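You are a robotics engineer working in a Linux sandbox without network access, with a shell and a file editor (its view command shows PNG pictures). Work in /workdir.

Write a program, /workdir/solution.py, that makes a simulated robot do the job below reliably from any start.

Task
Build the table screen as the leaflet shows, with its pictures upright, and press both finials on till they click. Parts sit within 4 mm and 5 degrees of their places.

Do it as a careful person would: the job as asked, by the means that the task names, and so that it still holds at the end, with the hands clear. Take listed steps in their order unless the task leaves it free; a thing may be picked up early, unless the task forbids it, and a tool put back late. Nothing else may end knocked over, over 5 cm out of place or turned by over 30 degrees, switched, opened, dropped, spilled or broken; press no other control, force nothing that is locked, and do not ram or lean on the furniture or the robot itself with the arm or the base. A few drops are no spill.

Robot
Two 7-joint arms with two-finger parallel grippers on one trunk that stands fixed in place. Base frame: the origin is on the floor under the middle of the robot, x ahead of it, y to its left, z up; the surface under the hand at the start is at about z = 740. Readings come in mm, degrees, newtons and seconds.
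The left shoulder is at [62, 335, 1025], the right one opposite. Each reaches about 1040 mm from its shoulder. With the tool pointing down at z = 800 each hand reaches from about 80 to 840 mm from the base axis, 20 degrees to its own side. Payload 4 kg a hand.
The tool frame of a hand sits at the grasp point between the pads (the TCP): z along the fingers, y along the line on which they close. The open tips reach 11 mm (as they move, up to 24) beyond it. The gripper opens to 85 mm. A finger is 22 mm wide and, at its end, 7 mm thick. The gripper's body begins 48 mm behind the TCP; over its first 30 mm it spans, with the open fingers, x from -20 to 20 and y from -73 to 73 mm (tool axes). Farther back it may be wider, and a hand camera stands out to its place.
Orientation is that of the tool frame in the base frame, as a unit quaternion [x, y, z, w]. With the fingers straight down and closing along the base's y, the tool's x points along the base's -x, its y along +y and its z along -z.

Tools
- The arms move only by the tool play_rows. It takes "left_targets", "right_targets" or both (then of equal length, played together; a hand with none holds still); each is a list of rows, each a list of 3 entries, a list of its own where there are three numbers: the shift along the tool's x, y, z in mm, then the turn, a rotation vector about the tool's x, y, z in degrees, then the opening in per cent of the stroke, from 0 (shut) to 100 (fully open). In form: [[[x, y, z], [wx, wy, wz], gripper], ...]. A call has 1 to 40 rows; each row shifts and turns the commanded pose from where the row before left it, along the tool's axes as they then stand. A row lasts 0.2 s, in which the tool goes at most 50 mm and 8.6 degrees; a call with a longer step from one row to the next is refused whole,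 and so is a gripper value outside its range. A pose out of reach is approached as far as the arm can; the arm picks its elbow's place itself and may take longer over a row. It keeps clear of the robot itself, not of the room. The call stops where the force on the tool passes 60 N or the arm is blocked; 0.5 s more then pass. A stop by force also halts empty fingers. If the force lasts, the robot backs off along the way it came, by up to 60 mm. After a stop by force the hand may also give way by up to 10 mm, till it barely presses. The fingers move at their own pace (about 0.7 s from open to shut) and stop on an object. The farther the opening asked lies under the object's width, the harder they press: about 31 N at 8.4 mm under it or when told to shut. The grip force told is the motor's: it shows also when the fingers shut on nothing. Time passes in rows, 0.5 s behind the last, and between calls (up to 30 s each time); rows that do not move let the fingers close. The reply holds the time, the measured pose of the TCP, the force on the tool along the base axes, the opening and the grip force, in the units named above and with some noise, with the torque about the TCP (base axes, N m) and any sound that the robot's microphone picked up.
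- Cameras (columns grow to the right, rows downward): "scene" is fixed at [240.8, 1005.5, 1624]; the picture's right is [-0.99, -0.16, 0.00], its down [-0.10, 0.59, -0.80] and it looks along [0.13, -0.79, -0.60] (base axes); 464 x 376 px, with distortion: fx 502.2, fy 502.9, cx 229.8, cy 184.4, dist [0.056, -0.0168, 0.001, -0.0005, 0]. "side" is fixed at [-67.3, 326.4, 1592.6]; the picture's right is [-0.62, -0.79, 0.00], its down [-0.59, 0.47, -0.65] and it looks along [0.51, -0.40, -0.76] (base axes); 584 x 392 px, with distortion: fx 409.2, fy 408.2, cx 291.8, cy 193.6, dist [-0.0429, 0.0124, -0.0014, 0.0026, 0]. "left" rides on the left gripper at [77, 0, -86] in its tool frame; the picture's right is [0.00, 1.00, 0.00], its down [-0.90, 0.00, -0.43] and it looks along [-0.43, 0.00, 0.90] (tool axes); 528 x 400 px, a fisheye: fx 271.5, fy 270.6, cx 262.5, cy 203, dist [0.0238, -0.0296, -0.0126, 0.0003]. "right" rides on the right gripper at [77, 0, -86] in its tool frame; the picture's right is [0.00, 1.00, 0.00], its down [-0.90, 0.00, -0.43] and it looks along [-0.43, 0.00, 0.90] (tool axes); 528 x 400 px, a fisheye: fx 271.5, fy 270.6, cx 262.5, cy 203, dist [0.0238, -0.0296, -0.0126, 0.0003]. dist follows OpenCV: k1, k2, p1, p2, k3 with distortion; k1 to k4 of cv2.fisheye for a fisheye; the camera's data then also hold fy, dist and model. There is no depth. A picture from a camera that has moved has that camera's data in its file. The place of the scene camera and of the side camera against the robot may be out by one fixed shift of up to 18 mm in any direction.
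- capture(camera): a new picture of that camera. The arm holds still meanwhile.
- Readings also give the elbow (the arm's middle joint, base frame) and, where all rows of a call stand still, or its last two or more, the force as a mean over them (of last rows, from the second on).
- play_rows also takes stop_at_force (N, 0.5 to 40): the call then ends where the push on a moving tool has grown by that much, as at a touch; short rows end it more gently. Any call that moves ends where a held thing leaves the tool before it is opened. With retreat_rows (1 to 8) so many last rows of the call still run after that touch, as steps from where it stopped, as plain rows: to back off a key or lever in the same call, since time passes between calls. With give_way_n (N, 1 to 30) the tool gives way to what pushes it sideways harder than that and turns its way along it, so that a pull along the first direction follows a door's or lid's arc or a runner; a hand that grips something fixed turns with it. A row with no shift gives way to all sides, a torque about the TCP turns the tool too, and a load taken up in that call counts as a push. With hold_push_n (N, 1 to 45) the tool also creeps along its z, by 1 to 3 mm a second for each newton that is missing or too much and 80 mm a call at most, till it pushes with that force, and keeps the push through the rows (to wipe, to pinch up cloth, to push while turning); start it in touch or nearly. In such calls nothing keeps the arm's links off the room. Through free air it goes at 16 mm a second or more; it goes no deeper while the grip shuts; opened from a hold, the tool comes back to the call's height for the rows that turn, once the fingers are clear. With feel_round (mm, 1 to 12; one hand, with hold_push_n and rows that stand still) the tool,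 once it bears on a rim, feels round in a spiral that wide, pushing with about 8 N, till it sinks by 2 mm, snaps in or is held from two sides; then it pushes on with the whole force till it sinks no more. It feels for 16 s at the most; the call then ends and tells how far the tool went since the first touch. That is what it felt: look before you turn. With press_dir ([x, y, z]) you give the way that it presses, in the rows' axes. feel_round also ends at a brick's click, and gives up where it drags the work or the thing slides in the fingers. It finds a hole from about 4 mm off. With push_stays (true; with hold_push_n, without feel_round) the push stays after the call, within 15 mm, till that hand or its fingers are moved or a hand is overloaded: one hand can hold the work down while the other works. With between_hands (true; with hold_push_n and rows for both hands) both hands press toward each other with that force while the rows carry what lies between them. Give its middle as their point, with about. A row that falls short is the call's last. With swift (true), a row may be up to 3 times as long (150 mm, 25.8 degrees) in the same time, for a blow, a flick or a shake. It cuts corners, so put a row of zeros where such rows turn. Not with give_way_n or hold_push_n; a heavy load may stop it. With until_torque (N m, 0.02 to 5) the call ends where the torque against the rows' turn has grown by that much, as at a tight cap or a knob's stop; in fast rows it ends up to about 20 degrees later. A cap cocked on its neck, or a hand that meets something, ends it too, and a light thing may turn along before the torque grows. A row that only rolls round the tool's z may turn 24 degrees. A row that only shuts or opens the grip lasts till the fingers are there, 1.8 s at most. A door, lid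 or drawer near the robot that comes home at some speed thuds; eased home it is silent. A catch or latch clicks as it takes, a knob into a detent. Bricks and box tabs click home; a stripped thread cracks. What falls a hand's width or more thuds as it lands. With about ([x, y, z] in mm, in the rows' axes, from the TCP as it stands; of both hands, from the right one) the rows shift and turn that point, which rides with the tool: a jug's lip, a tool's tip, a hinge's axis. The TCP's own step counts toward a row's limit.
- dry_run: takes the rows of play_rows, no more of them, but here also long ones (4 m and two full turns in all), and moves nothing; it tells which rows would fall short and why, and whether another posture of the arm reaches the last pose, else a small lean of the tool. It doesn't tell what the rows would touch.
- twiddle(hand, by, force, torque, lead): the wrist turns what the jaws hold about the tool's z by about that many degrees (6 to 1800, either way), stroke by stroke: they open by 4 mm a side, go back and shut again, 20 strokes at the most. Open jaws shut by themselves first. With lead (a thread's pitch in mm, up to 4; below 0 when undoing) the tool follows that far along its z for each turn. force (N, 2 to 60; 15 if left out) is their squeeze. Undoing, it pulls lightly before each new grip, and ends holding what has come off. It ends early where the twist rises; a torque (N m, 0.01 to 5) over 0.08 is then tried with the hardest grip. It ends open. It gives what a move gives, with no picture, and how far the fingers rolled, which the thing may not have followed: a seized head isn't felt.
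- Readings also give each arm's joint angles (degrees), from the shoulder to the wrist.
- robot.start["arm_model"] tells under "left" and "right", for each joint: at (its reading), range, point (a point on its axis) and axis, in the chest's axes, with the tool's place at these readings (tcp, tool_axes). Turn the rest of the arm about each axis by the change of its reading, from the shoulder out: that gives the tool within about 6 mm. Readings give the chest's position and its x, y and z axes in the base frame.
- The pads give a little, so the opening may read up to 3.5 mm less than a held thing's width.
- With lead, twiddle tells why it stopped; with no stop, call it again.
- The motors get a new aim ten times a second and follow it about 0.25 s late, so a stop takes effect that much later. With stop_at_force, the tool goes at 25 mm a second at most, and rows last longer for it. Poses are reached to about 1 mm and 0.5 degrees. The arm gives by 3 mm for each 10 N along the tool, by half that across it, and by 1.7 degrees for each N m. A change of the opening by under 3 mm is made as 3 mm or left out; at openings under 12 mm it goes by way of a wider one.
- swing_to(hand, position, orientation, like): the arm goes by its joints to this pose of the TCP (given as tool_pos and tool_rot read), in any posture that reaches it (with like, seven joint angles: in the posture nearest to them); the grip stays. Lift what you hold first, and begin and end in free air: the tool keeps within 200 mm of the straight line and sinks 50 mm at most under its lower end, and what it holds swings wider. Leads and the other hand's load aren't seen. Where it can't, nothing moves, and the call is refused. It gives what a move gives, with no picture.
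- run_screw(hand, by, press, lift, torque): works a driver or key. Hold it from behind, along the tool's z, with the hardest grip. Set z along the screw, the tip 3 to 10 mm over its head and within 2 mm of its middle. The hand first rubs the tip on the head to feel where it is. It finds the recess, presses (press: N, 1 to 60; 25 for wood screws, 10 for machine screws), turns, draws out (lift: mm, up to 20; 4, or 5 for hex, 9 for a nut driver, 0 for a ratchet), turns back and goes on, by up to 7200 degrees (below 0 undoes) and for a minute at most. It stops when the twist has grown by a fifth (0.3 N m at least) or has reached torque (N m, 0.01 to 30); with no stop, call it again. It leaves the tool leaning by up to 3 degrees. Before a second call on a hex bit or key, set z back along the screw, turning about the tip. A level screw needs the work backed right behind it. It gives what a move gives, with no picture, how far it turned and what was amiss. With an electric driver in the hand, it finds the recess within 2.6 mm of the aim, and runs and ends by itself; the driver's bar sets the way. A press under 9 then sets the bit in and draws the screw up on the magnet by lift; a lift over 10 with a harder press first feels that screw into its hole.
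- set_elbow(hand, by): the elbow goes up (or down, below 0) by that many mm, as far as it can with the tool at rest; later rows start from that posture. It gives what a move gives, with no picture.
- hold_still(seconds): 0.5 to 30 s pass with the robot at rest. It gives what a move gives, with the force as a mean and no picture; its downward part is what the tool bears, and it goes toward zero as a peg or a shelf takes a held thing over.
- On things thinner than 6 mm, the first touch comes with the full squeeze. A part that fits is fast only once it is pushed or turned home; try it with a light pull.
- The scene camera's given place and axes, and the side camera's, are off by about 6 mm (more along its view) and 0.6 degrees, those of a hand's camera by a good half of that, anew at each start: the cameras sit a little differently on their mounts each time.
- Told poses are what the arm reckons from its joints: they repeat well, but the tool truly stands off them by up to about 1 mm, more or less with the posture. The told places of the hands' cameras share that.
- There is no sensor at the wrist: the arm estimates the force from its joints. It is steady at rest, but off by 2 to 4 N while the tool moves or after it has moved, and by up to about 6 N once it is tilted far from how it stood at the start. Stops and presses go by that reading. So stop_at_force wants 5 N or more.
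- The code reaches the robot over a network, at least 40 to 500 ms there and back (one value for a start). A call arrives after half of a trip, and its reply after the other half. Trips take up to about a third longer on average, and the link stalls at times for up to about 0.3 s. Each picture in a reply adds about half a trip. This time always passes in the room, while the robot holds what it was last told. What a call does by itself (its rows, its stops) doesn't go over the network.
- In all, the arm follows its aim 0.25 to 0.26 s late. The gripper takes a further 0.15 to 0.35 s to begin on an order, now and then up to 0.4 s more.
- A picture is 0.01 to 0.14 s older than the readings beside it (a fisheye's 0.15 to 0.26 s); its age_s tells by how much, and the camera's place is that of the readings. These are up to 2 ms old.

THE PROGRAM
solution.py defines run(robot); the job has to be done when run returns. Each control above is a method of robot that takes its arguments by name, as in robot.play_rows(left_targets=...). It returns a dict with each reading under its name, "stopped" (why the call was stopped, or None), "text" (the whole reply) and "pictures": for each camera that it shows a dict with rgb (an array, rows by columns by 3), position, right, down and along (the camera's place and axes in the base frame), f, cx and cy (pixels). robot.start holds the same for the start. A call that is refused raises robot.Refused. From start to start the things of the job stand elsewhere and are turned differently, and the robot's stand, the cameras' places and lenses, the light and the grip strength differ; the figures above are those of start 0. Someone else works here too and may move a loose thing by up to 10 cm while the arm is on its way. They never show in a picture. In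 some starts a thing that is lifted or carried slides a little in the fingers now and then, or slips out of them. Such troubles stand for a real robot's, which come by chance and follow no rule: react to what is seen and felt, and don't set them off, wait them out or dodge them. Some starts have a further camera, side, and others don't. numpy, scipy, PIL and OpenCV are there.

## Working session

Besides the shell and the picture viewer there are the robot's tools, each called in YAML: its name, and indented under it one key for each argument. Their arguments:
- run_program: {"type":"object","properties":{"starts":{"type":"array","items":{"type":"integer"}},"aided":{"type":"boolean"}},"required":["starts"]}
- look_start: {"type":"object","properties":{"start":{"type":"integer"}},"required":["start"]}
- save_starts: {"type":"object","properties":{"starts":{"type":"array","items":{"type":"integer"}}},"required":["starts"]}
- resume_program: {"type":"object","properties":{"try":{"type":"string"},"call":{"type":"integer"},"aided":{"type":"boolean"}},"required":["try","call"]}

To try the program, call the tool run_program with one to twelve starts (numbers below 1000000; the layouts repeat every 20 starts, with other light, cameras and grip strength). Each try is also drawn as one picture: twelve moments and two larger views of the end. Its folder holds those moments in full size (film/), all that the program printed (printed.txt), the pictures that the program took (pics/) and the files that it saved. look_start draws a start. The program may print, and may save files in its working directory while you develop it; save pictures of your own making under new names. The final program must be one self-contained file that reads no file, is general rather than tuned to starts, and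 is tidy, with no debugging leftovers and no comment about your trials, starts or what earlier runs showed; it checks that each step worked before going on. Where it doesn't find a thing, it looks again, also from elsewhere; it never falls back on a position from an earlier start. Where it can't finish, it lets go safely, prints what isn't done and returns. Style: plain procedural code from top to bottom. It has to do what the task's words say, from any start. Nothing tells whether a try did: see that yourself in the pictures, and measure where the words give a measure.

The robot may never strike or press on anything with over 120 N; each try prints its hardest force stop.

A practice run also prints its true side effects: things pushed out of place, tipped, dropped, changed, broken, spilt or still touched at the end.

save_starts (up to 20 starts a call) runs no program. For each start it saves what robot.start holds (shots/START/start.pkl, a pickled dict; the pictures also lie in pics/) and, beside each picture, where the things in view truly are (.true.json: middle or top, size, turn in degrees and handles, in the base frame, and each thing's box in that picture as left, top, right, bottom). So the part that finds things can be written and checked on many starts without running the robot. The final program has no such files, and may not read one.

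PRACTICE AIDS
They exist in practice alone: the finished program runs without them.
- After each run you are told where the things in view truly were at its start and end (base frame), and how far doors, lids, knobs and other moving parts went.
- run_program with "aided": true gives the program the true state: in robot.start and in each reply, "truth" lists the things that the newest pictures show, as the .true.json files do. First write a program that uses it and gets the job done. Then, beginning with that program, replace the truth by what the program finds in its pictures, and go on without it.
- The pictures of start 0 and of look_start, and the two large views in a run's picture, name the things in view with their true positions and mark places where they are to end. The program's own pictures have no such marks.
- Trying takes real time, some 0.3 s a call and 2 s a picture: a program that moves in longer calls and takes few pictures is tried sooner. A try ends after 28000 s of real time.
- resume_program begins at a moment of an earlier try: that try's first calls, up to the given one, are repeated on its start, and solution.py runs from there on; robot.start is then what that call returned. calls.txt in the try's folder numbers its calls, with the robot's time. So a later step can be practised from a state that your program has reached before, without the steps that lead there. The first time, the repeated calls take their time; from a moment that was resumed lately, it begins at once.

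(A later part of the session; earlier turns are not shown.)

```bash
cd /workdir && cat src/c_motion.py
```

```text
# ---------------------------------------------------------------- the arms

DOWN = turn(y=180)
PARKING = (430, 480, 1100), (400, 350, 1100), (300, 380, 1050), (330, 620, 1100), (520, 330, 1180), (500, 200, 1180)
arms = {}
scene = []
sounds = []


class Trouble(Exception):
    """A step did not work out; it may be tried again."""


def tool_at(x, y, z, yaw=0.0, lean=0.0):
    """A tool that points down, turned by yaw, then leant towards its camera's side."""
    return shift(x, y, z) @ turn(z=yaw) @ turn(y=lean) @ DOWN


def wrist_at(tool):
    return tool[:3, 3] - 310 * tool[:3, 2]


def set_up_arms(start):
    chest = shift(*start["chest position"])
    chest[:3, :3] = np.array(start["chest axes"]).T
    for hand in HANDS:
        model = start["arm_model"][hand]
        tool = shift(*model["tcp"])
        tool[:3, :3] = np.array(model["tool_axes"]).T
        arms[hand] = {"zero": np.array(model["at"]), "range": np.array(model["range"]), "tool": chest @ tool,
                      "points": carry(chest, np.array(model["point"])),
                      "axes": unit(np.array(model["axis"]) @ chest[:3, :3].T),
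                      "opening": 85.0, "lag": 0.0, "held": None, "grip": None,
                      "lens": np.eye(4), "bias": np.zeros(3), "offset": None}
    take_readings(start)
    for hand, arm in arms.items():
        arm["aim"] = arm["pose"]
        view = make_view(start["pictures"][hand], hand, arm["pose"], arm["width"])
        arm["fingers"] = inverse(view["told"]) @ arm["pose"]


def take_readings(reply):
    for hand, arm in arms.items():
        arm["pose"] = shift(*reply[hand + "_tool_pos"])
        arm["pose"][:3, :3] = Rotation.from_quat(reply[hand + "_tool_rot"]).as_matrix()
        arm["joints"] = np.array(reply[hand + "_joint angles"])
        arm["width"] = float(np.clip(reply[hand + "_gripper_width"], 0, 86))
        arm["force"] = np.array(reply[hand + "_ft_force"])


def where(hand):
    """The pose of the hand as its camera sees the world."""
    return shift(*-arms[hand]["bias"]) @ arms[hand]["pose"]


def aimed(hand):
    return shift(*-arms[hand]["bias"]) @ arms[hand]["aim"]


def forward(hand, joints):
    """The tool's pose at these joint angles, and a point on and the direction of each joint's axis."""
    arm = arms[hand]
    rotation, offset, points, axes = np.eye(3), np.zeros(3), [], []
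    for point, axis, angle in zip(arm["points"], arm["axes"], np.radians(joints - arm["zero"])):
        points.append(rotation @ point + offset)
        axes.append(rotation @ axis)
        rotation = rotation @ cv2.Rodrigues(axis * angle)[0]
        offset = points[-1] - rotation @ point
    tool = shift(*offset)
    tool[:3, :3] = rotation
    return tool @ arm["tool"], np.array(points), np.array(axes)


def solve(hand, pose, joints):
    """Joint angles for a pose near the given ones, with the third joint as it is; None if there are none."""
    joints, free = np.array(joints, float), [0, 1, 3, 4, 5, 6]
    for _ in range(25):
        tool, points, axes = forward(hand, joints)
        spin = Rotation.from_matrix(pose[:3, :3] @ tool[:3, :3].T).as_rotvec()
        error = np.r_[wrist_at(pose) - wrist_at(tool), 100 * spin]
        if np.linalg.norm(error) < 0.5:
            return (joints + 180) % 360 - 180
        slopes = np.c_[np.cross(axes, wrist_at(tool) - points), 100 * axes][free].T
        change = np.degrees(np.linalg.solve(slopes.T @ slopes + 20 * np.eye(6), slopes.T @ error))
        joints[free] += change * min(1.0, 40 / abs(change).max())
    return None


def limbs(hand, joints):
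    _, points, axes = forward(hand, joints)
    return [thing("upper arm", frame(points[1], points[3] - points[1], axes[3])),
            thing("forearm", frame(points[3], points[5] - points[3], axes[3]))]


def slack(hand, joints):
    """The least angle between a joint and one of its stops."""
    low, high = arms[hand]["range"].T
    return min(*(joints - low), *(high - joints))


def comfortable(hand, joints, others, margin=7.0):
    """Clear of the joints' stops, of singular postures and of others, with the elbow high."""
    if joints is None or min(slack(hand, joints), joints[3] - 10, abs(joints[5])) < margin:
        return False
    upper, fore = limbs(hand, joints)
    rise = upper["pose"][:3, 2]
    return rise[2] > 0.15 and rise[0] > -0.15 and min(clearance(upper, others), clearance(fore, others)) > 8 + margin


def postures(hand, poses, others):
    """Comfortable joint angles for the first of some poses from which the rest can be reached as well."""
    arm = arms[hand]
    wrist = wrist_at(poses[0]) - arm["points"][1]
    if not 245 < np.linalg.norm(wrist) < 725 or any(
            np.linalg.norm((wrist_at(pose) - arms[OTHER[hand]]["points"][1])[:2]) < 270 for pose in poses):
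        return
    for swivel in (0, -25, 25, -50, 50, -75, 75):
        seed = np.array([heading(wrist) * arm["axes"][0, 2], 30, swivel, 90, 0, 60, 0])
        joints = solve(hand, poses[0], seed)
        if joints is None:
            continue
        flipped = (joints + [0, 0, 0, 0, 180, -2 * joints[5], 180] + 180) % 360 - 180
        for choice in sorted((joints, flipped), key=lambda angles: abs(angles[4])):
            if abs(choice[4]) < 135 and comfortable(hand, choice, others) and all(
                    comfortable(hand, later, others) and abs(later - choice).max() < 70
                    for later in (solve(hand, pose, choice) for pose in poses[1:])):
                yield choice


def strain(hand, poses, others):
    """How awkward it is for the arm to go through these poses; infinite if it cannot."""
    joints = next(postures(hand, poses, others), None)
    if joints is None:
        return np.inf
    crossing = max(0, -SIDE[hand] * wrist_at(poses[0])[1] - 100)
    return abs(joints[2]) / 25 + max(0, abs(joints[4]) - 80) / 8 + max(0, 20 - slack(hand, joints)) / 6 + crossing / 60


def reachable(hand, poses, others):
    return strain(hand, poses, others) < np.inf


def of_kind(kind):
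    return [item for item in scene if item["kind"] == kind]


def things_about(*without):
    return [item for item in scene if not among(item, without)]


def arm_parts(hand):
    return limbs(hand, arms[hand]["joints"]) + [hand_at(where(hand), arms[hand]["width"])]


def obstacles(hand):
    """What this hand may run into: the things about, and the other arm with its load."""
    return things_about(arms[hand]["held"]) + arm_parts(OTHER[hand])


def clearance(item, others):
    """The least distance between an item and others; the other hand and the leaflet count as nearer."""
    least, middle = 45.0, middle_of(item)
    for other in others:
        if np.linalg.norm(middle_of(other) - middle) < other["shape"]["radius"] + item["shape"]["radius"] + least:
            caution = 10 if other["kind"] in ("hand", "leaflet") else 0
            least = distance_between(other, item, least + caution) - caution
    return least


def clearance_along(hand, poses, others):
    """The least distance of the hand, with its load, from others at any of these poses."""
    arm, least = arms[hand], 60.0
    for pose in poses:
        least = min(least, clearance(hand_at(pose, arm["width"]), others))
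        if arm["held"]:
            least = min(least, clearance(dict(arm["held"], pose=pose @ arm["grip"]), others))
        if least < -5:
            break
    return least


def line(first, second, count):
    """Poses from after the first one up to the second."""
    step = step_between(first, second)
    return [first @ nudge(step * (i + 1) / count) for i in range(count)]


def after_move(hand, reply, give=0.0):
    """Takes in a reply. A hand may lag behind its aim by what it gives under load; beyond that it has fallen short."""
    arm = arms[hand]
    take_readings(reply)
    sounds.extend(line for line in reply["text"].splitlines() if line.startswith("heard"))
    distance, angle = gap(arm["aim"], arm["pose"])
    if reply["stopped"] or distance > arm["lag"] + give + 4 or angle > 3:
        arm["aim"], distance = arm["pose"], 0.0
    arm["lag"] = distance
    item = arm["held"]
    if item:
        item["pose"] = where(hand) @ arm["grip"]
        if arm["width"] < 1.5:
            arm["held"], scene[:] = None, things_about(item)
            raise Trouble(f"the {item['kind']} slipped out of the {hand} hand")


def clicked():
    return any("snap" in sound or "click" in sound for sound in sounds[-1:])


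def move(robot, hand, goal, pace=30.0, **options):
    """Goes straight to a pose, by at most pace mm a row. Gives the last reply.

    The robot keeps one decimal of each row, so every row makes up for what the ones before have lost."""
    arm, start = arms[hand], arms[hand]["aim"]
    goal = shift(*arm["bias"]) @ goal
    distance, angle = gap(start, goal)
    poses = line(start, goal, int(max(distance / pace, angle / 6)) + 1)
    for first in range(0, len(poses), 40):
        rows = []
        for pose in poses[first:first + 40]:
            step = step_between(arm["aim"], pose).round(1)
            arm["aim"] = arm["aim"] @ nudge(step)
            rows.append([step[:3].tolist(), step[3:].tolist(), min(100.0, arm["opening"] / 0.85)])
        reply = robot.play_rows(**{hand + "_targets": rows}, **options)
        after_move(hand, reply, options.get("stop_at_force", 0))
        if reply["stopped"]:
            if "row's line" in reply["stopped"]:
                arm["aim"] = min(line(start, goal, 200), key=lambda pose: gap(pose, arm["pose"])[0])
            break
    return reply


def go(robot, hand, goal, pace=30.0, **options):
    """A straight move that has to arrive."""
    if max(gap(aimed(hand), goal)) < 0.05:
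        return
    reply = move(robot, hand, goal, pace, **options)
    if not reply["stopped"] and 3 < gap(where(hand), goal)[0] < 30:
        arms[hand]["aim"] = arms[hand]["pose"]
        reply = move(robot, hand, goal, 3, **options)
    if gap(where(hand), goal)[0] > 5:
        raise Trouble(f"the {hand} hand did not arrive: {reply['stopped'] or 'out of reach'}")


def set_opening(robot, hand, opening):
    arms[hand]["opening"] = opening
    row = [[0, 0, 0], [0, 0, 0], min(100.0, opening / 0.85)]
    after_move(hand, robot.play_rows(**{hand + "_targets": [row]}))


def joint_path(first, second):
    return np.linspace(first, second, int(abs(second - first).max() / 5) + 3)


def backbone(hand, joints):
    """Points along the arm, from the elbow to the TCP."""
    tool, points, _ = forward(hand, joints)
    return np.vstack([np.linspace(points[3], points[5], 6), np.linspace(points[5], tool[:3, 3], 6)])


def too_wide(hand, first, second):
    """Whether the robot might take a way of its own, blind to the room, for a swing between these joint angles:
    on a long one with a load or close by the other arm, or where the tool would stray from the straight line."""
    path = np.array([backbone(hand, joints) for joints in joint_path(first, second)])
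    other = backbone(OTHER[hand], arms[OTHER[hand]]["joints"])
    crowded = np.linalg.norm(path[:, :, None] - other, axis=3).min() < 180
    tools, straight = path[:, -1], np.linspace(path[0, -1], path[-1, -1], 20)
    aside = np.linalg.norm(tools[:, None] - straight, axis=2).min(1).max()
    strays = aside > 150 or tools[:, 2].min() < straight[:, 2].min() - 30
    return abs(second - first).max() > 20 and bool(arms[hand]["held"] or crowded or strays)


def swing(robot, hand, first, second, goal):
    """Goes by the joints; in halves if the swing is too wide or the robot refuses it."""
    arm, target = arms[hand], shift(*arms[hand]["bias"]) @ goal
    try:
        reply = not too_wide(hand, first, second) and robot.swing_to(
            hand=hand, position=target[:3, 3].tolist(), like=second.tolist(),
            orientation=Rotation.from_matrix(target[:3, :3]).as_quat().tolist())
    except robot.Refused:
        if abs(second - first).max() < 10:
            raise
        reply = None
    if not reply:
        halfway = (first + second) / 2
        swing(robot, hand, first, halfway, forward(hand, halfway)[0])
        swing(robot, hand, halfway, second, goal)
        return
    arm["aim"] = target
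    after_move(hand, reply)
    if gap(arm["pose"], target)[0] > 8:
        raise Trouble(f"the {hand} arm's swing ended early: {reply['stopped']}")


def swing_is_clear(hand, first, second, others):
    steps = joint_path(first, second)[1:-1]
    steps = steps[np.argsort(np.arange(len(steps)) % 5, kind="stable")]
    sags = (0, -15) if arms[hand]["held"] else (0,)
    return all(clearance_along(hand, [shift(z=sag) @ forward(hand, joints)[0] for sag in sags], others) > 18
               and all(clearance(limb, others) > 8 for limb in limbs(hand, joints)) for joints in steps)


def slide(hand, joints, first, second, others, margin):
    """The joint angles after a straight move between two poses, or None if the way is not free."""
    poses = line(first, second, int(gap(first, second)[0] / 25) + 1)
    for pose in poses:
        before, joints = joints, solve(hand, pose, joints)
        if joints is None or abs(joints - before).max() > 40 or slack(hand, joints) < 2:
            return None
    return joints if clearance_along(hand, poses, others) >= margin else None


def climb(hand, pose, joints, heights, others, margin):
    """The pose and the joint angles at each height; they stay as they are where the way up ends."""
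    free = True
    for height in heights:
        higher = shift(z=height - pose[2, 3]) @ pose
        if free and height > pose[2, 3]:
            angles = slide(hand, joints, pose, higher, others, margin)
            free = angles is not None
            pose, joints = (higher, angles) if free else (pose, joints)
        yield pose, joints


def ways_to(hand, goal, then):
    """Clear ways to a pose, one for each final posture that suits the poses to follow: back along the
    fingers if need be, up no higher than needed, a swing, down."""
    arm, others = arms[hand], obstacles(hand)
    rooms = np.array([clearance_along(hand, [pose], others) - 2 for pose in (aimed(hand), goal)])
    wanted = [goal] if arms[OTHER[hand]]["held"] else [goal, *then]
    if rooms[1] < 0 or clearance_along(hand, wanted, arm_parts(OTHER[hand])) < 15:
        return
    ends = sorted(postures(hand, [goal, *then], others),
                  key=lambda joints: abs(joints - arm["joints"]).sum() + 1.5 * abs(joints[2]) + abs(joints[4]))[:4]
    for margin, back, end in product((15, 4), (0, 60, 120), ends):
        start, margins = aimed(hand) @ shift(z=-back), np.minimum(margin, rooms)
        joints = slide(hand, arm["joints"], aimed(hand), start, others, margins[0]) if back else arm["joints"]
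        heights = np.arange(min(start[2, 3], goal[2, 3]), 1250, 35) if joints is not None else []
        for (top, first), (above, second) in zip(climb(hand, start, joints, heights, others, margins[0]),
                                                 climb(hand, goal, end, heights, others, margins[1])):
            if comfortable(hand, second, others, 3) and swing_is_clear(hand, first, second, others):
                yield start, top, first, second, above
                break


def is_close_by(hand, goal, then):
    """Whether a short straight move leads to a pose, in a posture that suits the poses to follow."""
    distance, angle = gap(aimed(hand), goal)
    others = obstacles(hand)
    joints = slide(hand, arms[hand]["joints"], aimed(hand), goal, others, 12) if distance < 80 and angle < 30 else None
    return joints is not None and all(comfortable(hand, solve(hand, pose, joints), others) for pose in (goal, *then))


def travel(robot, hand, goal, then=()):
    """Goes to a pose if there is a clear way. Tells whether it went."""
    if is_close_by(hand, goal, then):
        go(robot, hand, goal, 15)
        return True
    for refusals in range(3):
        way = next(islice(ways_to(hand, goal, then), refusals, None), None)
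        if way is None:
            break
        start, top, first, second, above = way
        go(robot, hand, start)
        go(robot, hand, top)
        try:
            swing(robot, hand, first, second, above)
        except robot.Refused:
            continue
        go(robot, hand, goal)
        return True
    return False


def off_the_wall(y, room):
    return max(y, of_kind("wall")[0]["pose"][1, 3] + room)


def park(robot, hand, wanted=()):
    """Takes the hand up to its own side, away from the poses that the other one wants.
    Where no whole way can be planned, it first rises a little and leaves the joints to the robot."""
    for _ in range(3):
        for (x, y, z), yaw in product(PARKING, (100, 180, 0)):
            pose = tool_at(x, off_the_wall(SIDE[hand] * y, 200), z, SIDE[hand] * yaw)
            if clearance_along(hand, [pose], [hand_at(one, 85) for one in wanted]) > 40 and (
                    max(gap(aimed(hand), pose)) < 3 or travel(robot, hand, pose)):
                return
        rise, others = line(aimed(hand), shift(z=50) @ aimed(hand), 5), obstacles(hand)
        if clearance_along(hand, rise, others) < min(10, clearance_along(hand, [aimed(hand)], others) - 2):
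            break
        move(robot, hand, rise[-1], 8, stop_at_force=10)
    raise Trouble(f"the {hand} hand has no clear way out")


def reach(robot, hand, goal, then=()):
    """Travels to a pose; if need be the other hand makes way, and this one goes by way of its own side."""
    crowded, alone = (strain(hand, [goal, *then], others)
                      for others in (obstacles(hand), things_about(arms[hand]["held"])))
    if crowded < alone + 2 and travel(robot, hand, goal, then):
        return
    park(robot, OTHER[hand], [goal, *then])
    if travel(robot, hand, goal, then):
        return
    park(robot, hand)
    if not travel(robot, hand, goal, then):
        raise Trouble(f"the {hand} hand has no clear way")


def look(robot, *hands):
    """A view from each of these hands, once the arms are at rest."""
    reply = robot.hold_still(seconds=0.5)
    for hand in HANDS:
        after_move(hand, reply)
    views = []
    for hand in hands:
        arm = arms[hand]
        view = make_view(robot.capture(camera=hand)["pictures"][hand], hand, arm["pose"], arm["width"])
        views.append(corrected(view))
        arm["bias"] = arm["pose"][:3, 3] - view["gripper"]["pose"][:3, 3]
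    return views


def corrected(view):
    view["pose"] = view["told"] @ arms[view["hand"]]["lens"]
    view["gripper"]["pose"] = view["pose"] @ arms[view["hand"]]["fingers"]
    return view
```

```bash
cd /workdir && cat src/f_building.py
```

```text
# ---------------------------------------------------------------- putting parts in

# The heights over its seat at which each part is first lined up, and at which it meets its counterpart.
ARRIVAL = {"brace": 52, "post": 115, "narrow panel": 197, "middle rail": 157, "plum panel": 143,
           "top rail": 60, "finial": 42}
MOUTH = {"brace": 13.7, "post": 19.7, "narrow panel": 160, "middle rail": 120, "plum panel": 106,
         "top rail": 22.5, "finial": 10.5}
# The hand cannot follow these two all the way between the posts; they slide the rest down their grooves.
SLIDES_DOWN = {"narrow panel": 50, "middle rail": 35}
# How far a part may be from its supposed pose between the pads, and in its seat.
IN_THE_FINGERS = np.array([3, 0.2, 3, 0.3, 5, 0.2])
IN_ITS_SEAT = np.array([0.3, 0.3, 0.2, 0.2, 0.2, 0.2])
BETWEEN_CAMERAS = np.array([2, 2, 2, 0.15, 0.15, 0.15])
PADS = shift(z=14)


def lowest_lift(kind, pose, width, others):
    """How near to its seat the hand can bring a part without touching anything, or None if not near enough."""
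    def free(lift):
        return all(clearance(hand_at(shift(z=lift) @ pose, opening), others) > (4 if kind in SLIDES_DOWN else 2.5)
                   for opening in (width + 12, width))

    lowest = SLIDES_DOWN.get(kind, 0)
    if not all(free(lowest + more) for more in (0, 10, 20)):
        return None
    for step in (8, 2):
        while lowest >= step and free(lowest - step):
            lowest -= step
    return lowest


def way_to_seat(hand, item, seat, grasp):
    """Of the seat's like poses, the one in which this hand best puts the part in; the drop that is left
    and how awkward it all is. None if the hand cannot do it."""
    kind, others, base, ways = item["kind"], things_about(item), the_base()["pose"], []
    seats = [] if grasp["rough"] else [seat @ same for same in ALIKE.get(kind, [turn()])]
    for way in sorted(seats, key=lambda one: (base @ one @ grasp["pose"])[:3, 2] @ [-0.5, SIDE[hand], 0]):
        pose = base @ way @ grasp["pose"]
        if len(ways) == 3 or pose[2, 2] > 0.3 or clearance(hand_at(way_in(pose)[-1], grasp["width"] + 12), others) < 3:
            continue
        drop, failures = lowest_lift(kind, pose, grasp["width"], others), count_near(pose, failed_seatings[hand])
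        if drop is not None and failures < 3:
            effort = strain(hand, [shift(z=ARRIVAL[kind]) @ pose, *way_in(shift(z=drop) @ pose)[::4]], others)
            if effort < np.inf:
                ways.append((way, drop, effort + drop / 4 + 3 * failures))
    return min(ways, key=lambda way: way[2], default=None)


def takeovers(giver, item, seat, hold):
    """The grasps in which the other hand could take a part from this hold and then seat it."""
    def apart(first, second):
        return distance_between(first, second, 3) > 2.5

    giving = hand_at(hold["pose"], hold["width"] + 12)
    for grasp in [] if hold["rough"] else grasps(item["kind"]):
        taking = hand_at(grasp["pose"], grasp["width"] + 12)
        if (apart(hand_at(hold["pose"], hold["width"]), hand_at(grasp["pose"], grasp["width"]))
                and all(apart(giving, dict(taking, pose=pose)) for pose in way_in(grasp["pose"]))
                and all(apart(taking, dict(giving, pose=pose)) for pose in way_in(hold["pose"])[1:])
                and way_to_seat(OTHER[giver], item, seat, grasp)):
            yield grasp


def ways_to_take(item, holds):
    return [(grasp["cost"] + extra, hand, grasp) for extra, hand in zip((0, 4), hands_for(item)) for grasp in holds]


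def direct_grasp(item, seat):
    """The best (hand, grasp, opening) for taking a part and seating it without a change of hold, or None."""
    best, least = None, np.inf
    for cost, hand, grasp in ways_to_take(item, grasps(item["kind"]) + scoops(item)):
        room = cost < least and room_to_take(hand, item, grasp)
        way = room and cost + room[1] < least and way_to_seat(hand, item, seat, grasp)
        if way and cost + room[1] + way[2] < least:
            best, least = (hand, grasp, room[0]), cost + room[1] + way[2]
    return best


def open_grasps(item, holds):
    """Some (hand, grasp, opening) with which a part can be taken, the best first."""
    rooms = ((cost, hand, grasp, room_to_take(hand, item, grasp)) for cost, hand, grasp in ways_to_take(item, holds))
    found = islice((one for one in rooms if one[3]), 40)
    return [(hand, grasp, room[0]) for _, hand, grasp, room in sorted(found, key=lambda one: one[0] + 3 * one[3][1])]


def choose_grasp(item, seat):
    """A direct grasp; else one from which the other hand can take over; else any that is good for moving the part."""
    choice = direct_grasp(item, seat)
    if choice:
        return choice
    choices = open_grasps(item, grasps(item["kind"]) + scoops(item))
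    for hand, grasp, opening in choices[:8]:
        if next(takeovers(hand, item, seat, grasp), None):
            return hand, grasp, opening
    choices = [one for one in choices if grasp_pose(item, one[1])[2, 2] < -0.98] or open_grasps(item, pinches(item))
    if not choices:
        raise Trouble(f"there is no way to take the {item['kind']}")
    return choices[0]


def watching_poses(hand, point, across):
    """Poses from which this hand's camera sees a point, best from along a level line through it."""
    poses = []
    for swerve in range(0, 360, 20):
        for elevation, cost in ((28, 0), (42, 1), (14, 1.5), (55, 3)):
            towards_eye = carry(turn(z=heading(across) + swerve) @ turn(y=-elevation), X)
            for distance in (200, 250, 310):
                for roll in (0, 90, -90, 180):
                    camera = frame(point + distance * towards_eye, -towards_eye, UP) @ turn(z=roll) @ turn(x=-6)
                    pose = camera @ arms[hand]["fingers"]
                    away = np.linalg.norm(wrist_at(pose) - arms[hand]["points"][1] - [250, 0, 0])
                    poses.append((cost + 5 * np.sin(np.radians(swerve)) ** 2 + distance / 40 + abs(roll) / 180
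                                  + max(0, away - 250) / 60, pose))
    return [pose for _, pose in sorted(poses, key=lambda pair: pair[0])]


def watch(robot, hand, item, point, coming):
    """Brings the free hand to where it sees the held part meet its counterpart, clear of the poses to come."""
    carrier, others = OTHER[hand], obstacles(hand)
    others += [hand_at(pose, arms[carrier]["width"] + 12) for pose in coming]
    points = carry(item["pose"], item["shape"]["points"][::3])
    points = points[np.argsort(np.linalg.norm(points - point, axis=1))[:len(points) * 2 // 3]]
    points = np.vstack([points, points - [0, 0, 30]])
    blockers = things_about(item, the_base()) + [hand_at(where(carrier), arms[carrier]["width"])]
    arms[hand]["offset"] = None
    if arms[hand]["opening"] < 85:
        set_opening(robot, hand, 85.0)
    for most_hidden, most_strain in ((0.25, 3), (0.25, 9), (0.5, 9)):
        tried = 0
        for pose in watching_poses(hand, point, where(carrier)[:3, 1]):
            if tried == 6 or SIDE[hand] * (wrist_at(pose) - wrist_at(where(carrier)))[1] < 40:
                continue
            eye = (pose @ inverse(arms[hand]["fingers"]))[:3, 3]
            hidden = cast(eye, unit(points - eye), blockers)[0] < np.linalg.norm(points - eye, axis=1) - 12
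            if hidden.mean() < most_hidden and clearance_along(hand, [pose], others) > 20 and strain(
                    hand, [pose], others) < most_strain:
                if travel(robot, hand, pose):
                    return
                tried += 1
        park(robot, hand)
    raise Trouble(f"the {hand} hand finds no place to watch from")


def fit_frame(views, rounds, loose=(), between=BETWEEN_CAMERAS):
    """Fits the base with its parts and the second camera, and with them some (part, pivot, spread) that have play."""
    whole = [the_base()] + seated()
    freedoms = [([item], pivot, spread) for item, pivot, spread in loose]
    freedoms += [(whole, the_base()["pose"], [2, 2, 0.5, 0.08, 0.08, 1]), (views[1:], None, between)]
    items = whole + [item for item, _, _ in loose if not among(item, whole)]
    return fit(views, items, scene + grippers(views), freedoms, rounds)


def look_at_frame(robot, hand):
    """Both hands' views, with the base and its parts found in them as this hand's camera sees the world.

    As long as the watching hand stays where it is, so does the small offset between the two cameras."""
    views, watcher = look(robot, hand, OTHER[hand]), arms[OTHER[hand]]
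    for _ in range(3):
        supposed, told = the_base()["pose"], views[1]["pose"]
        set_base(supposed)
        if watcher["offset"] is None:
            shares = fit_frame(views, ((9, 6, 4), (3, 2)))
        else:
            views[1]["pose"] = told @ watcher["offset"]
            shares = fit_frame(views, ((4, 3), (2, 2)), between=BETWEEN_CAMERAS / 4)
        if max(shares[0], np.mean(sorted(shares)[-3:])) > (0.38 if watcher["offset"] is None else 0.5):
            if watcher["offset"] is None:
                watcher["offset"] = inverse(told) @ views[1]["pose"]
            return views
        set_base(supposed)
        views = [corrected(view) for view in views]
        if watcher["offset"] is None and not find_base(views, around(the_base(), 260)):
            break
        watcher["offset"] = None
    raise Trouble("the base is not where it was")


def between_pads(hand, pose):
    """The pose nearest to this one that a part can take by sliding and turning between the pads."""
    pads, first = where(hand) @ PADS, inverse(PADS) @ arms[hand]["first grip"]
    return pads @ nudge(step_between(pads, pose @ inverse(first)) * [1, 0, 1, 0, 1, 0]) @ first


def measure_in_hand(robot, hand, item):
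    """Learns where the frame is and how the part sits in the fingers. Tells whether that is much as supposed."""
    views, arm = look_at_frame(robot, hand), arms[hand]
    pads, supposed = where(hand) @ PADS, between_pads(hand, where(hand) @ arm["grip"])
    slides = [(0, down, 0) for down in (0, 7, 14, 21, 28, -7)]
    wider = list(product((0, 5, -5), (0, 7, 14, 21, 28, -7, -14, -21, -28), (0,))) + list(
        product((0,), (0, 7, 14, 21), (10, -10, 22, -22)))
    for changes in (slides, wider):
        guesses = [pads @ shift(x, 0, z) @ turn(y=angle) @ inverse(pads) @ supposed for x, z, angle in changes]
        share = best_of(views, item, guesses, (pads, IN_THE_FINGERS))
        if share > 0.58:
            break
    if share < 0.3:
        item["pose"] = supposed
        raise Trouble(f"the {item['kind']} cannot be made out in the hand")
    item["pose"] = between_pads(hand, item["pose"])
    fit_frame(views, ((3, 2, 2),), [(item, pads, IN_THE_FINGERS)] + [(part, None, IN_ITS_SEAT) for part in seated()],
              BETWEEN_CAMERAS / 4)
    arm["grip"] = inverse(where(hand)) @ item["pose"]
    distance, angle = gap(inverse(supposed) @ pads, inverse(item["pose"]) @ pads)
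    return distance < 7 and angle < 10


def over_seat(seat, lift):
    """The pose of a part so high over its seat. What goes between or onto the posts follows their lean."""
    base, posts = the_base()["pose"], [part for part in seated() if part["kind"] == "post"]
    if len(posts) < 2:
        return shift(z=lift) @ base @ seat
    level = min(seat[2, 3] + lift - 33, 180) * UP
    due = np.array([carry(post["seat"], level) for post in posts])
    lean = np.array([carry(inverse(base) @ post["pose"], level) for post in posts]) - due
    slope = (lean[1] - lean[0]) / (due[1, 0] - due[0, 0])
    x, y, _ = lean.mean(0) + slope * seat[0, 3] + seat[:3, 3]
    return base @ shift(x, y, lift) @ turn(z=np.degrees(slope[1])) @ shift(-seat[0, 3]) @ seat


def tool_over(hand, seat, lift, aside=np.eye(4)):
    return over_seat(seat, lift) @ aside @ inverse(arms[hand]["grip"])


def misfit(item, pose):
    """How far the part's foot is from that of a pose, across and upward, and by what angle it is turned."""
    offset = item["pose"][:3, 3] - pose[:3, 3]
    tilt = np.degrees(np.arccos(min(1.0, item["pose"][2, 2])))
    return np.linalg.norm(offset[:2]), offset[2], tilt if item["kind"] == "finial" else gap(item["pose"], pose)[1]


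def half_length(item):
    return 80 if item["shape"]["half"][0] > 50 else 8


def slant(item):
    """How far the ends of the part's foot are above and below its middle."""
    return half_length(item) * abs(item["pose"][2, 0])


def height_left(item, seat):
    """How far the higher end of the part's foot is over its seat."""
    return misfit(item, the_base()["pose"] @ seat)[1] + slant(item)


def line_up(robot, hand, item, seat, lift, aside=np.eye(4)):
    """Holds the part over its seat and corrects the hand till the pictures show it there."""
    for _ in range(4):
        if not measure_in_hand(robot, hand, item):
            raise Trouble(f"the {item['kind']} has slid in the fingers")
        across, up, angle = misfit(item, over_seat(seat, lift))
        if across > 20:
            raise Trouble("the base has been moved")
        go(robot, hand, tool_over(hand, seat, lift, aside), 4, stop_at_force=10)
        if across < 3 and abs(up) < 4 and angle < (5 if item["kind"] == "finial" else 2):
            return
    raise Trouble(f"the {item['kind']} does not line up")


def enter(robot, hand, item, seat):
    """Lowers the part a little way into its counterpart. Where it meets the rim, it tries again beside, in a spiral."""
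    kind, mouth = item["kind"], MOUTH[item["kind"]]
    for attempt in range(16):
        radius = 0.6 * np.sqrt(max(0, attempt - 1))
        twist = min(1.5, np.degrees(radius / half_length(item))) * np.sin(1.7 * attempt)
        aside = shift(*carry(turn(z=137.5 * attempt), radius * X)) @ turn(z=twist)
        line_up(robot, hand, item, seat, mouth + 6, aside)
        move(robot, hand, tool_over(hand, seat, mouth - 6, aside), 1.5, stop_at_force=7)
        if height_left(item, seat) < mouth - 3:
            measure_in_hand(robot, hand, item)
            if height_left(item, seat) < mouth - 3:
                return
        lower_end = misfit(item, over_seat(seat, 0))[1] - slant(item)
        go(robot, hand, shift(z=max(8, mouth + 6 - lower_end)) @ aimed(hand), 3)
    raise Trouble(f"the {kind} does not find its way in")


def slide_home(robot, hand, item, seat, drop):
    for force, beyond in ((8, 1.5), (14, 6), (20, 11)):
        move(robot, hand, tool_over(hand, seat, drop or -beyond), 2, stop_at_force=force)
        if height_left(item, seat) < drop + 2.5:
            return
        measure_in_hand(robot, hand, item)


def press_till_click(robot, hand, seat):
    """The arm gives under load, so the hand is sent further and further beyond the seat."""
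    for beyond in range(7, 40, 5):
        move(robot, hand, tool_over(hand, seat, -beyond), 1, stop_at_force=20)
        if clicked():
            return
        if arms[hand]["force"][2] > 36:
            break
    raise Trouble("the finial does not click")


def check_seat(robot, hand, item, seat):
    item["pose"] = the_base()["pose"] @ seat
    if not sits_in(look_at_frame(robot, hand), item, seat):
        raise Trouble(f"the {item['kind']} does not sit in its place")


def seat_part(robot, hand, item, seat, drop):
    """Takes the held part to its seat, puts it in, lets go and looks whether it sits."""
    kind, seated_pose = item["kind"], the_base()["pose"] @ seat @ inverse(arms[hand]["grip"])
    lifts = [ARRIVAL[kind], 69, MOUTH[kind] + 6] if kind == "post" else [ARRIVAL[kind], MOUTH[kind] + 6]
    watched = over_seat(seat, MOUTH[kind] + (55 if kind == "post" else 10))[:3, 3]
    coming = way_in(tool_over(hand, seat, drop))[::4]
    failed_seatings[hand].append(seated_pose)
    reach(robot, hand, tool_over(hand, seat, ARRIVAL[kind]), coming)
    watch(robot, OTHER[hand], item, watched, coming)
    sounds.clear()
    try:
        for lift, lower in zip(lifts, lifts[1:]):
            line_up(robot, hand, item, seat, lift)
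            go(robot, hand, tool_over(hand, seat, lower), 3, stop_at_force=8)
        enter(robot, hand, item, seat)
        if kind == "finial":
            press_till_click(robot, hand, seat)
        else:
            slide_home(robot, hand, item, seat, drop)
    except Trouble:
        stop_pressing(robot, hand)
        if arms[hand]["held"] and height_left(item, seat) < ARRIVAL[kind]:
            move(robot, hand, shift(z=ARRIVAL[kind] - height_left(item, seat)) @ aimed(hand), 3, stop_at_force=10)
        raise
    failed_seatings[hand].pop()
    let_go(robot, hand, rise=12)
    check_seat(robot, hand, item, seat)


def meeting_poses(giver, item, grasp):
    """Poses of a held part at which both hands can hold it, leaning in from their own sides."""
    taker, hold, others = OTHER[giver], inverse(arms[giver]["grip"]), things_about(item)
    own, new = hold[:3, 2], grasp["pose"][:3, 2]
    between = frame((hold[:3, 3] + grasp["pose"][:3, 3]) / 2, own + new + 0.01 * hold[:3, 0], own - new)
    attitude = frame((0, 0, 0), -Z, -SIDE[giver] * Y) @ inverse(between)
    spots = product((860, 950, 1060), (0, 130, -130, 250, -250), (520, 440, 600))
    for (z, y, x), yaw, lean in product(spots, (0, 30, -30), (0, 25)):
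        pose = shift(x, y, z) @ turn(z=yaw) @ turn(y=-lean) @ attitude
        giving, taking = ([pose @ one @ shift(z=-back) for back in (0, FAR_OFF)] for one in (hold, grasp["pose"]))
        bodies = [dict(item, pose=pose)] + [hand_at(one, 50) for one in giving + taking]
        joints = next(postures(giver, giving, others), None)
        if joints is None or any(clearance(body, others) < 30 for body in bodies):
            continue
        if strain(giver, giving, others) + strain(taker, taking[::-1], others + limbs(giver, joints)) < 5:
            yield pose


def hand_over(robot, giver, item, seat):
    """Passes the part to the other hand in a grasp that is good for seating it. Tells whether there was one."""
    taker = OTHER[giver]
    for grasp in islice(takeovers(giver, item, seat, present_grasp(giver)), 6):
        pose = next(meeting_poses(giver, item, grasp), None)
        if pose is None:
            continue
        giving = way_in(pose @ inverse(arms[giver]["grip"]))[::4]
        reach(robot, giver, giving[0], giving[1:])
        set_opening(robot, taker, grasp["width"] + 12)
        taking = item["pose"] @ grasp["pose"]
        if not travel(robot, taker, taking @ shift(z=-FAR_OFF), [taking]):
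            park(robot, taker)
            if not travel(robot, taker, taking @ shift(z=-FAR_OFF), [taking]):
                raise Trouble(f"the {taker} hand cannot get at the {item['kind']}")
        for back in (STAND_OFF, STAND_OFF - 20):
            go(robot, taker, item["pose"] @ grasp["pose"] @ shift(z=-back), 10, stop_at_force=10)
            views = look(robot, taker, giver)
            freedoms = [([item], where(giver) @ PADS, [3, 1.2, 3, 3, 5, 3]), (views[1:], None, BETWEEN_CAMERAS)]
            if fit(views, [item], scene + grippers(views), freedoms)[0] < 0.3:
                raise Trouble(f"the {item['kind']} cannot be made out in the hand")
            arms[giver]["grip"] = inverse(where(giver)) @ item["pose"]
        close_on(robot, taker, item, grasp, item["pose"] @ grasp["pose"])
        let_go(robot, giver)
        go(robot, giver, aimed(giver) @ shift(z=-50), 15)
        return True
    return False


def fit_part(robot, kind, seat):
    """Gets a part of this kind into a hand that can seat it, and seats it."""
    for _ in range(5):
        if holder():
            hand = holder()
            item, grasp = arms[hand]["held"], present_grasp(hand)
        else:
            loose = [item for item in of_kind(kind) if "seat" not in item]
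            if not loose:
                raise Trouble(f"no {kind} is to be seen")
            in_the_way = [item for item in loose if clearance(item, [the_base()] + seated()) < 10]
            item = next((item for item in in_the_way or loose if direct_grasp(item, seat)), (in_the_way or loose)[0])
            hand, grasp = pick_up(robot, item, lambda: choose_grasp(item, seat))
        way = way_to_seat(hand, item, seat, grasp)
        if way:
            seat_part(robot, hand, item, *way[:2])
            return
        if grasp["rough"] or not hand_over(robot, hand, item, seat):
            lay_down(robot, hand, lambda: direct_grasp(item, seat))
    raise Trouble(f"no hand can bring the {kind} to its seat")


def build(robot):
    """Works through the leaflet; after a mishap it looks afresh and goes on from what it sees."""
    mishaps, must_look = 0, True
    while len(seated()) < len(SEATS) and mishaps < 10:
        done = len(seated())
        try:
            if must_look:
                survey(robot, (0, 0, 25, -25)[mishaps % 4])
            else:
                fit_part(robot, *SEATS[done])
            mishaps, must_look = mishaps * (len(seated()) == done), False
        except (Trouble, robot.Refused) as trouble:
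            print(f"Trying again: {trouble}")
            mishaps += 1
            must_look = must_look or holder() is None or mishaps % 3 == 0


def finish(robot):
    """Leaves both hands empty and clear of the work."""
    for hand in HANDS:
        try:
            if arms[hand]["held"]:
                lay_down(robot, hand, lambda: True)
            park(robot, hand)
        except (Trouble, robot.Refused) as trouble:
            print(f"While clearing away: {trouble}")


def run(robot):
    set_up_arms(robot.start)
    views = [make_view(robot.start["pictures"][hand], hand, where(hand), arms[hand]["width"]) for hand in HANDS]
    for view in views:
        learn_table_looks(view)
    scene[:] = [thing("table", shift(z=TABLE)), thing("mast", shift(z=TABLE)), find_wall(views[1])]
    build(robot)
    finish(robot)
    missing = [kind for kind, _ in SEATS[len(seated()):]]
    print(f"Not done: {', '.join(missing)}" if missing else "The screen is built.")
```

```bash
cd /workdir && for d in runs/041_*; do echo "== $d $(cmp -s $d/solution.py solution.py && echo same-file)"; cut -c1-170 $d/printed.txt; done
```

```text
== runs/041_start216 same-file
The screen is built.
== runs/041_start217 same-file
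The screen is built.
== runs/041_start218 same-file
Trying again: the brace has slid in the fingers
Trying again: the brace has slid in the fingers
Trying again: the brace does not line up
Trying again: the brace cannot be made out in the hand
Trying again: the brace cannot be made out in the hand
The screen is built.
== runs/041_start219 same-file
Trying again: the brace has slid in the fingers
The screen is built.
== runs/041_start220 same-file
Trying again: the brace has slid in the fingers
The screen is built.
== runs/041_start221 same-file
The screen is built.
== runs/041_start222 same-file
Trying again: the top rail slipped out of the left hand
The screen is built.
== runs/041_start223 same-file
Trying again: the finial slipped out of the right hand
The screen is built.
== runs/041_start224 same-file
The screen is built.
== runs/041_start228 same-file
The screen is built.
== runs/041_start229 same-file
The screen is built.
== runs/041_start233 same-file
Trying again: there is no way to take the middle rail
The screen is built.
```

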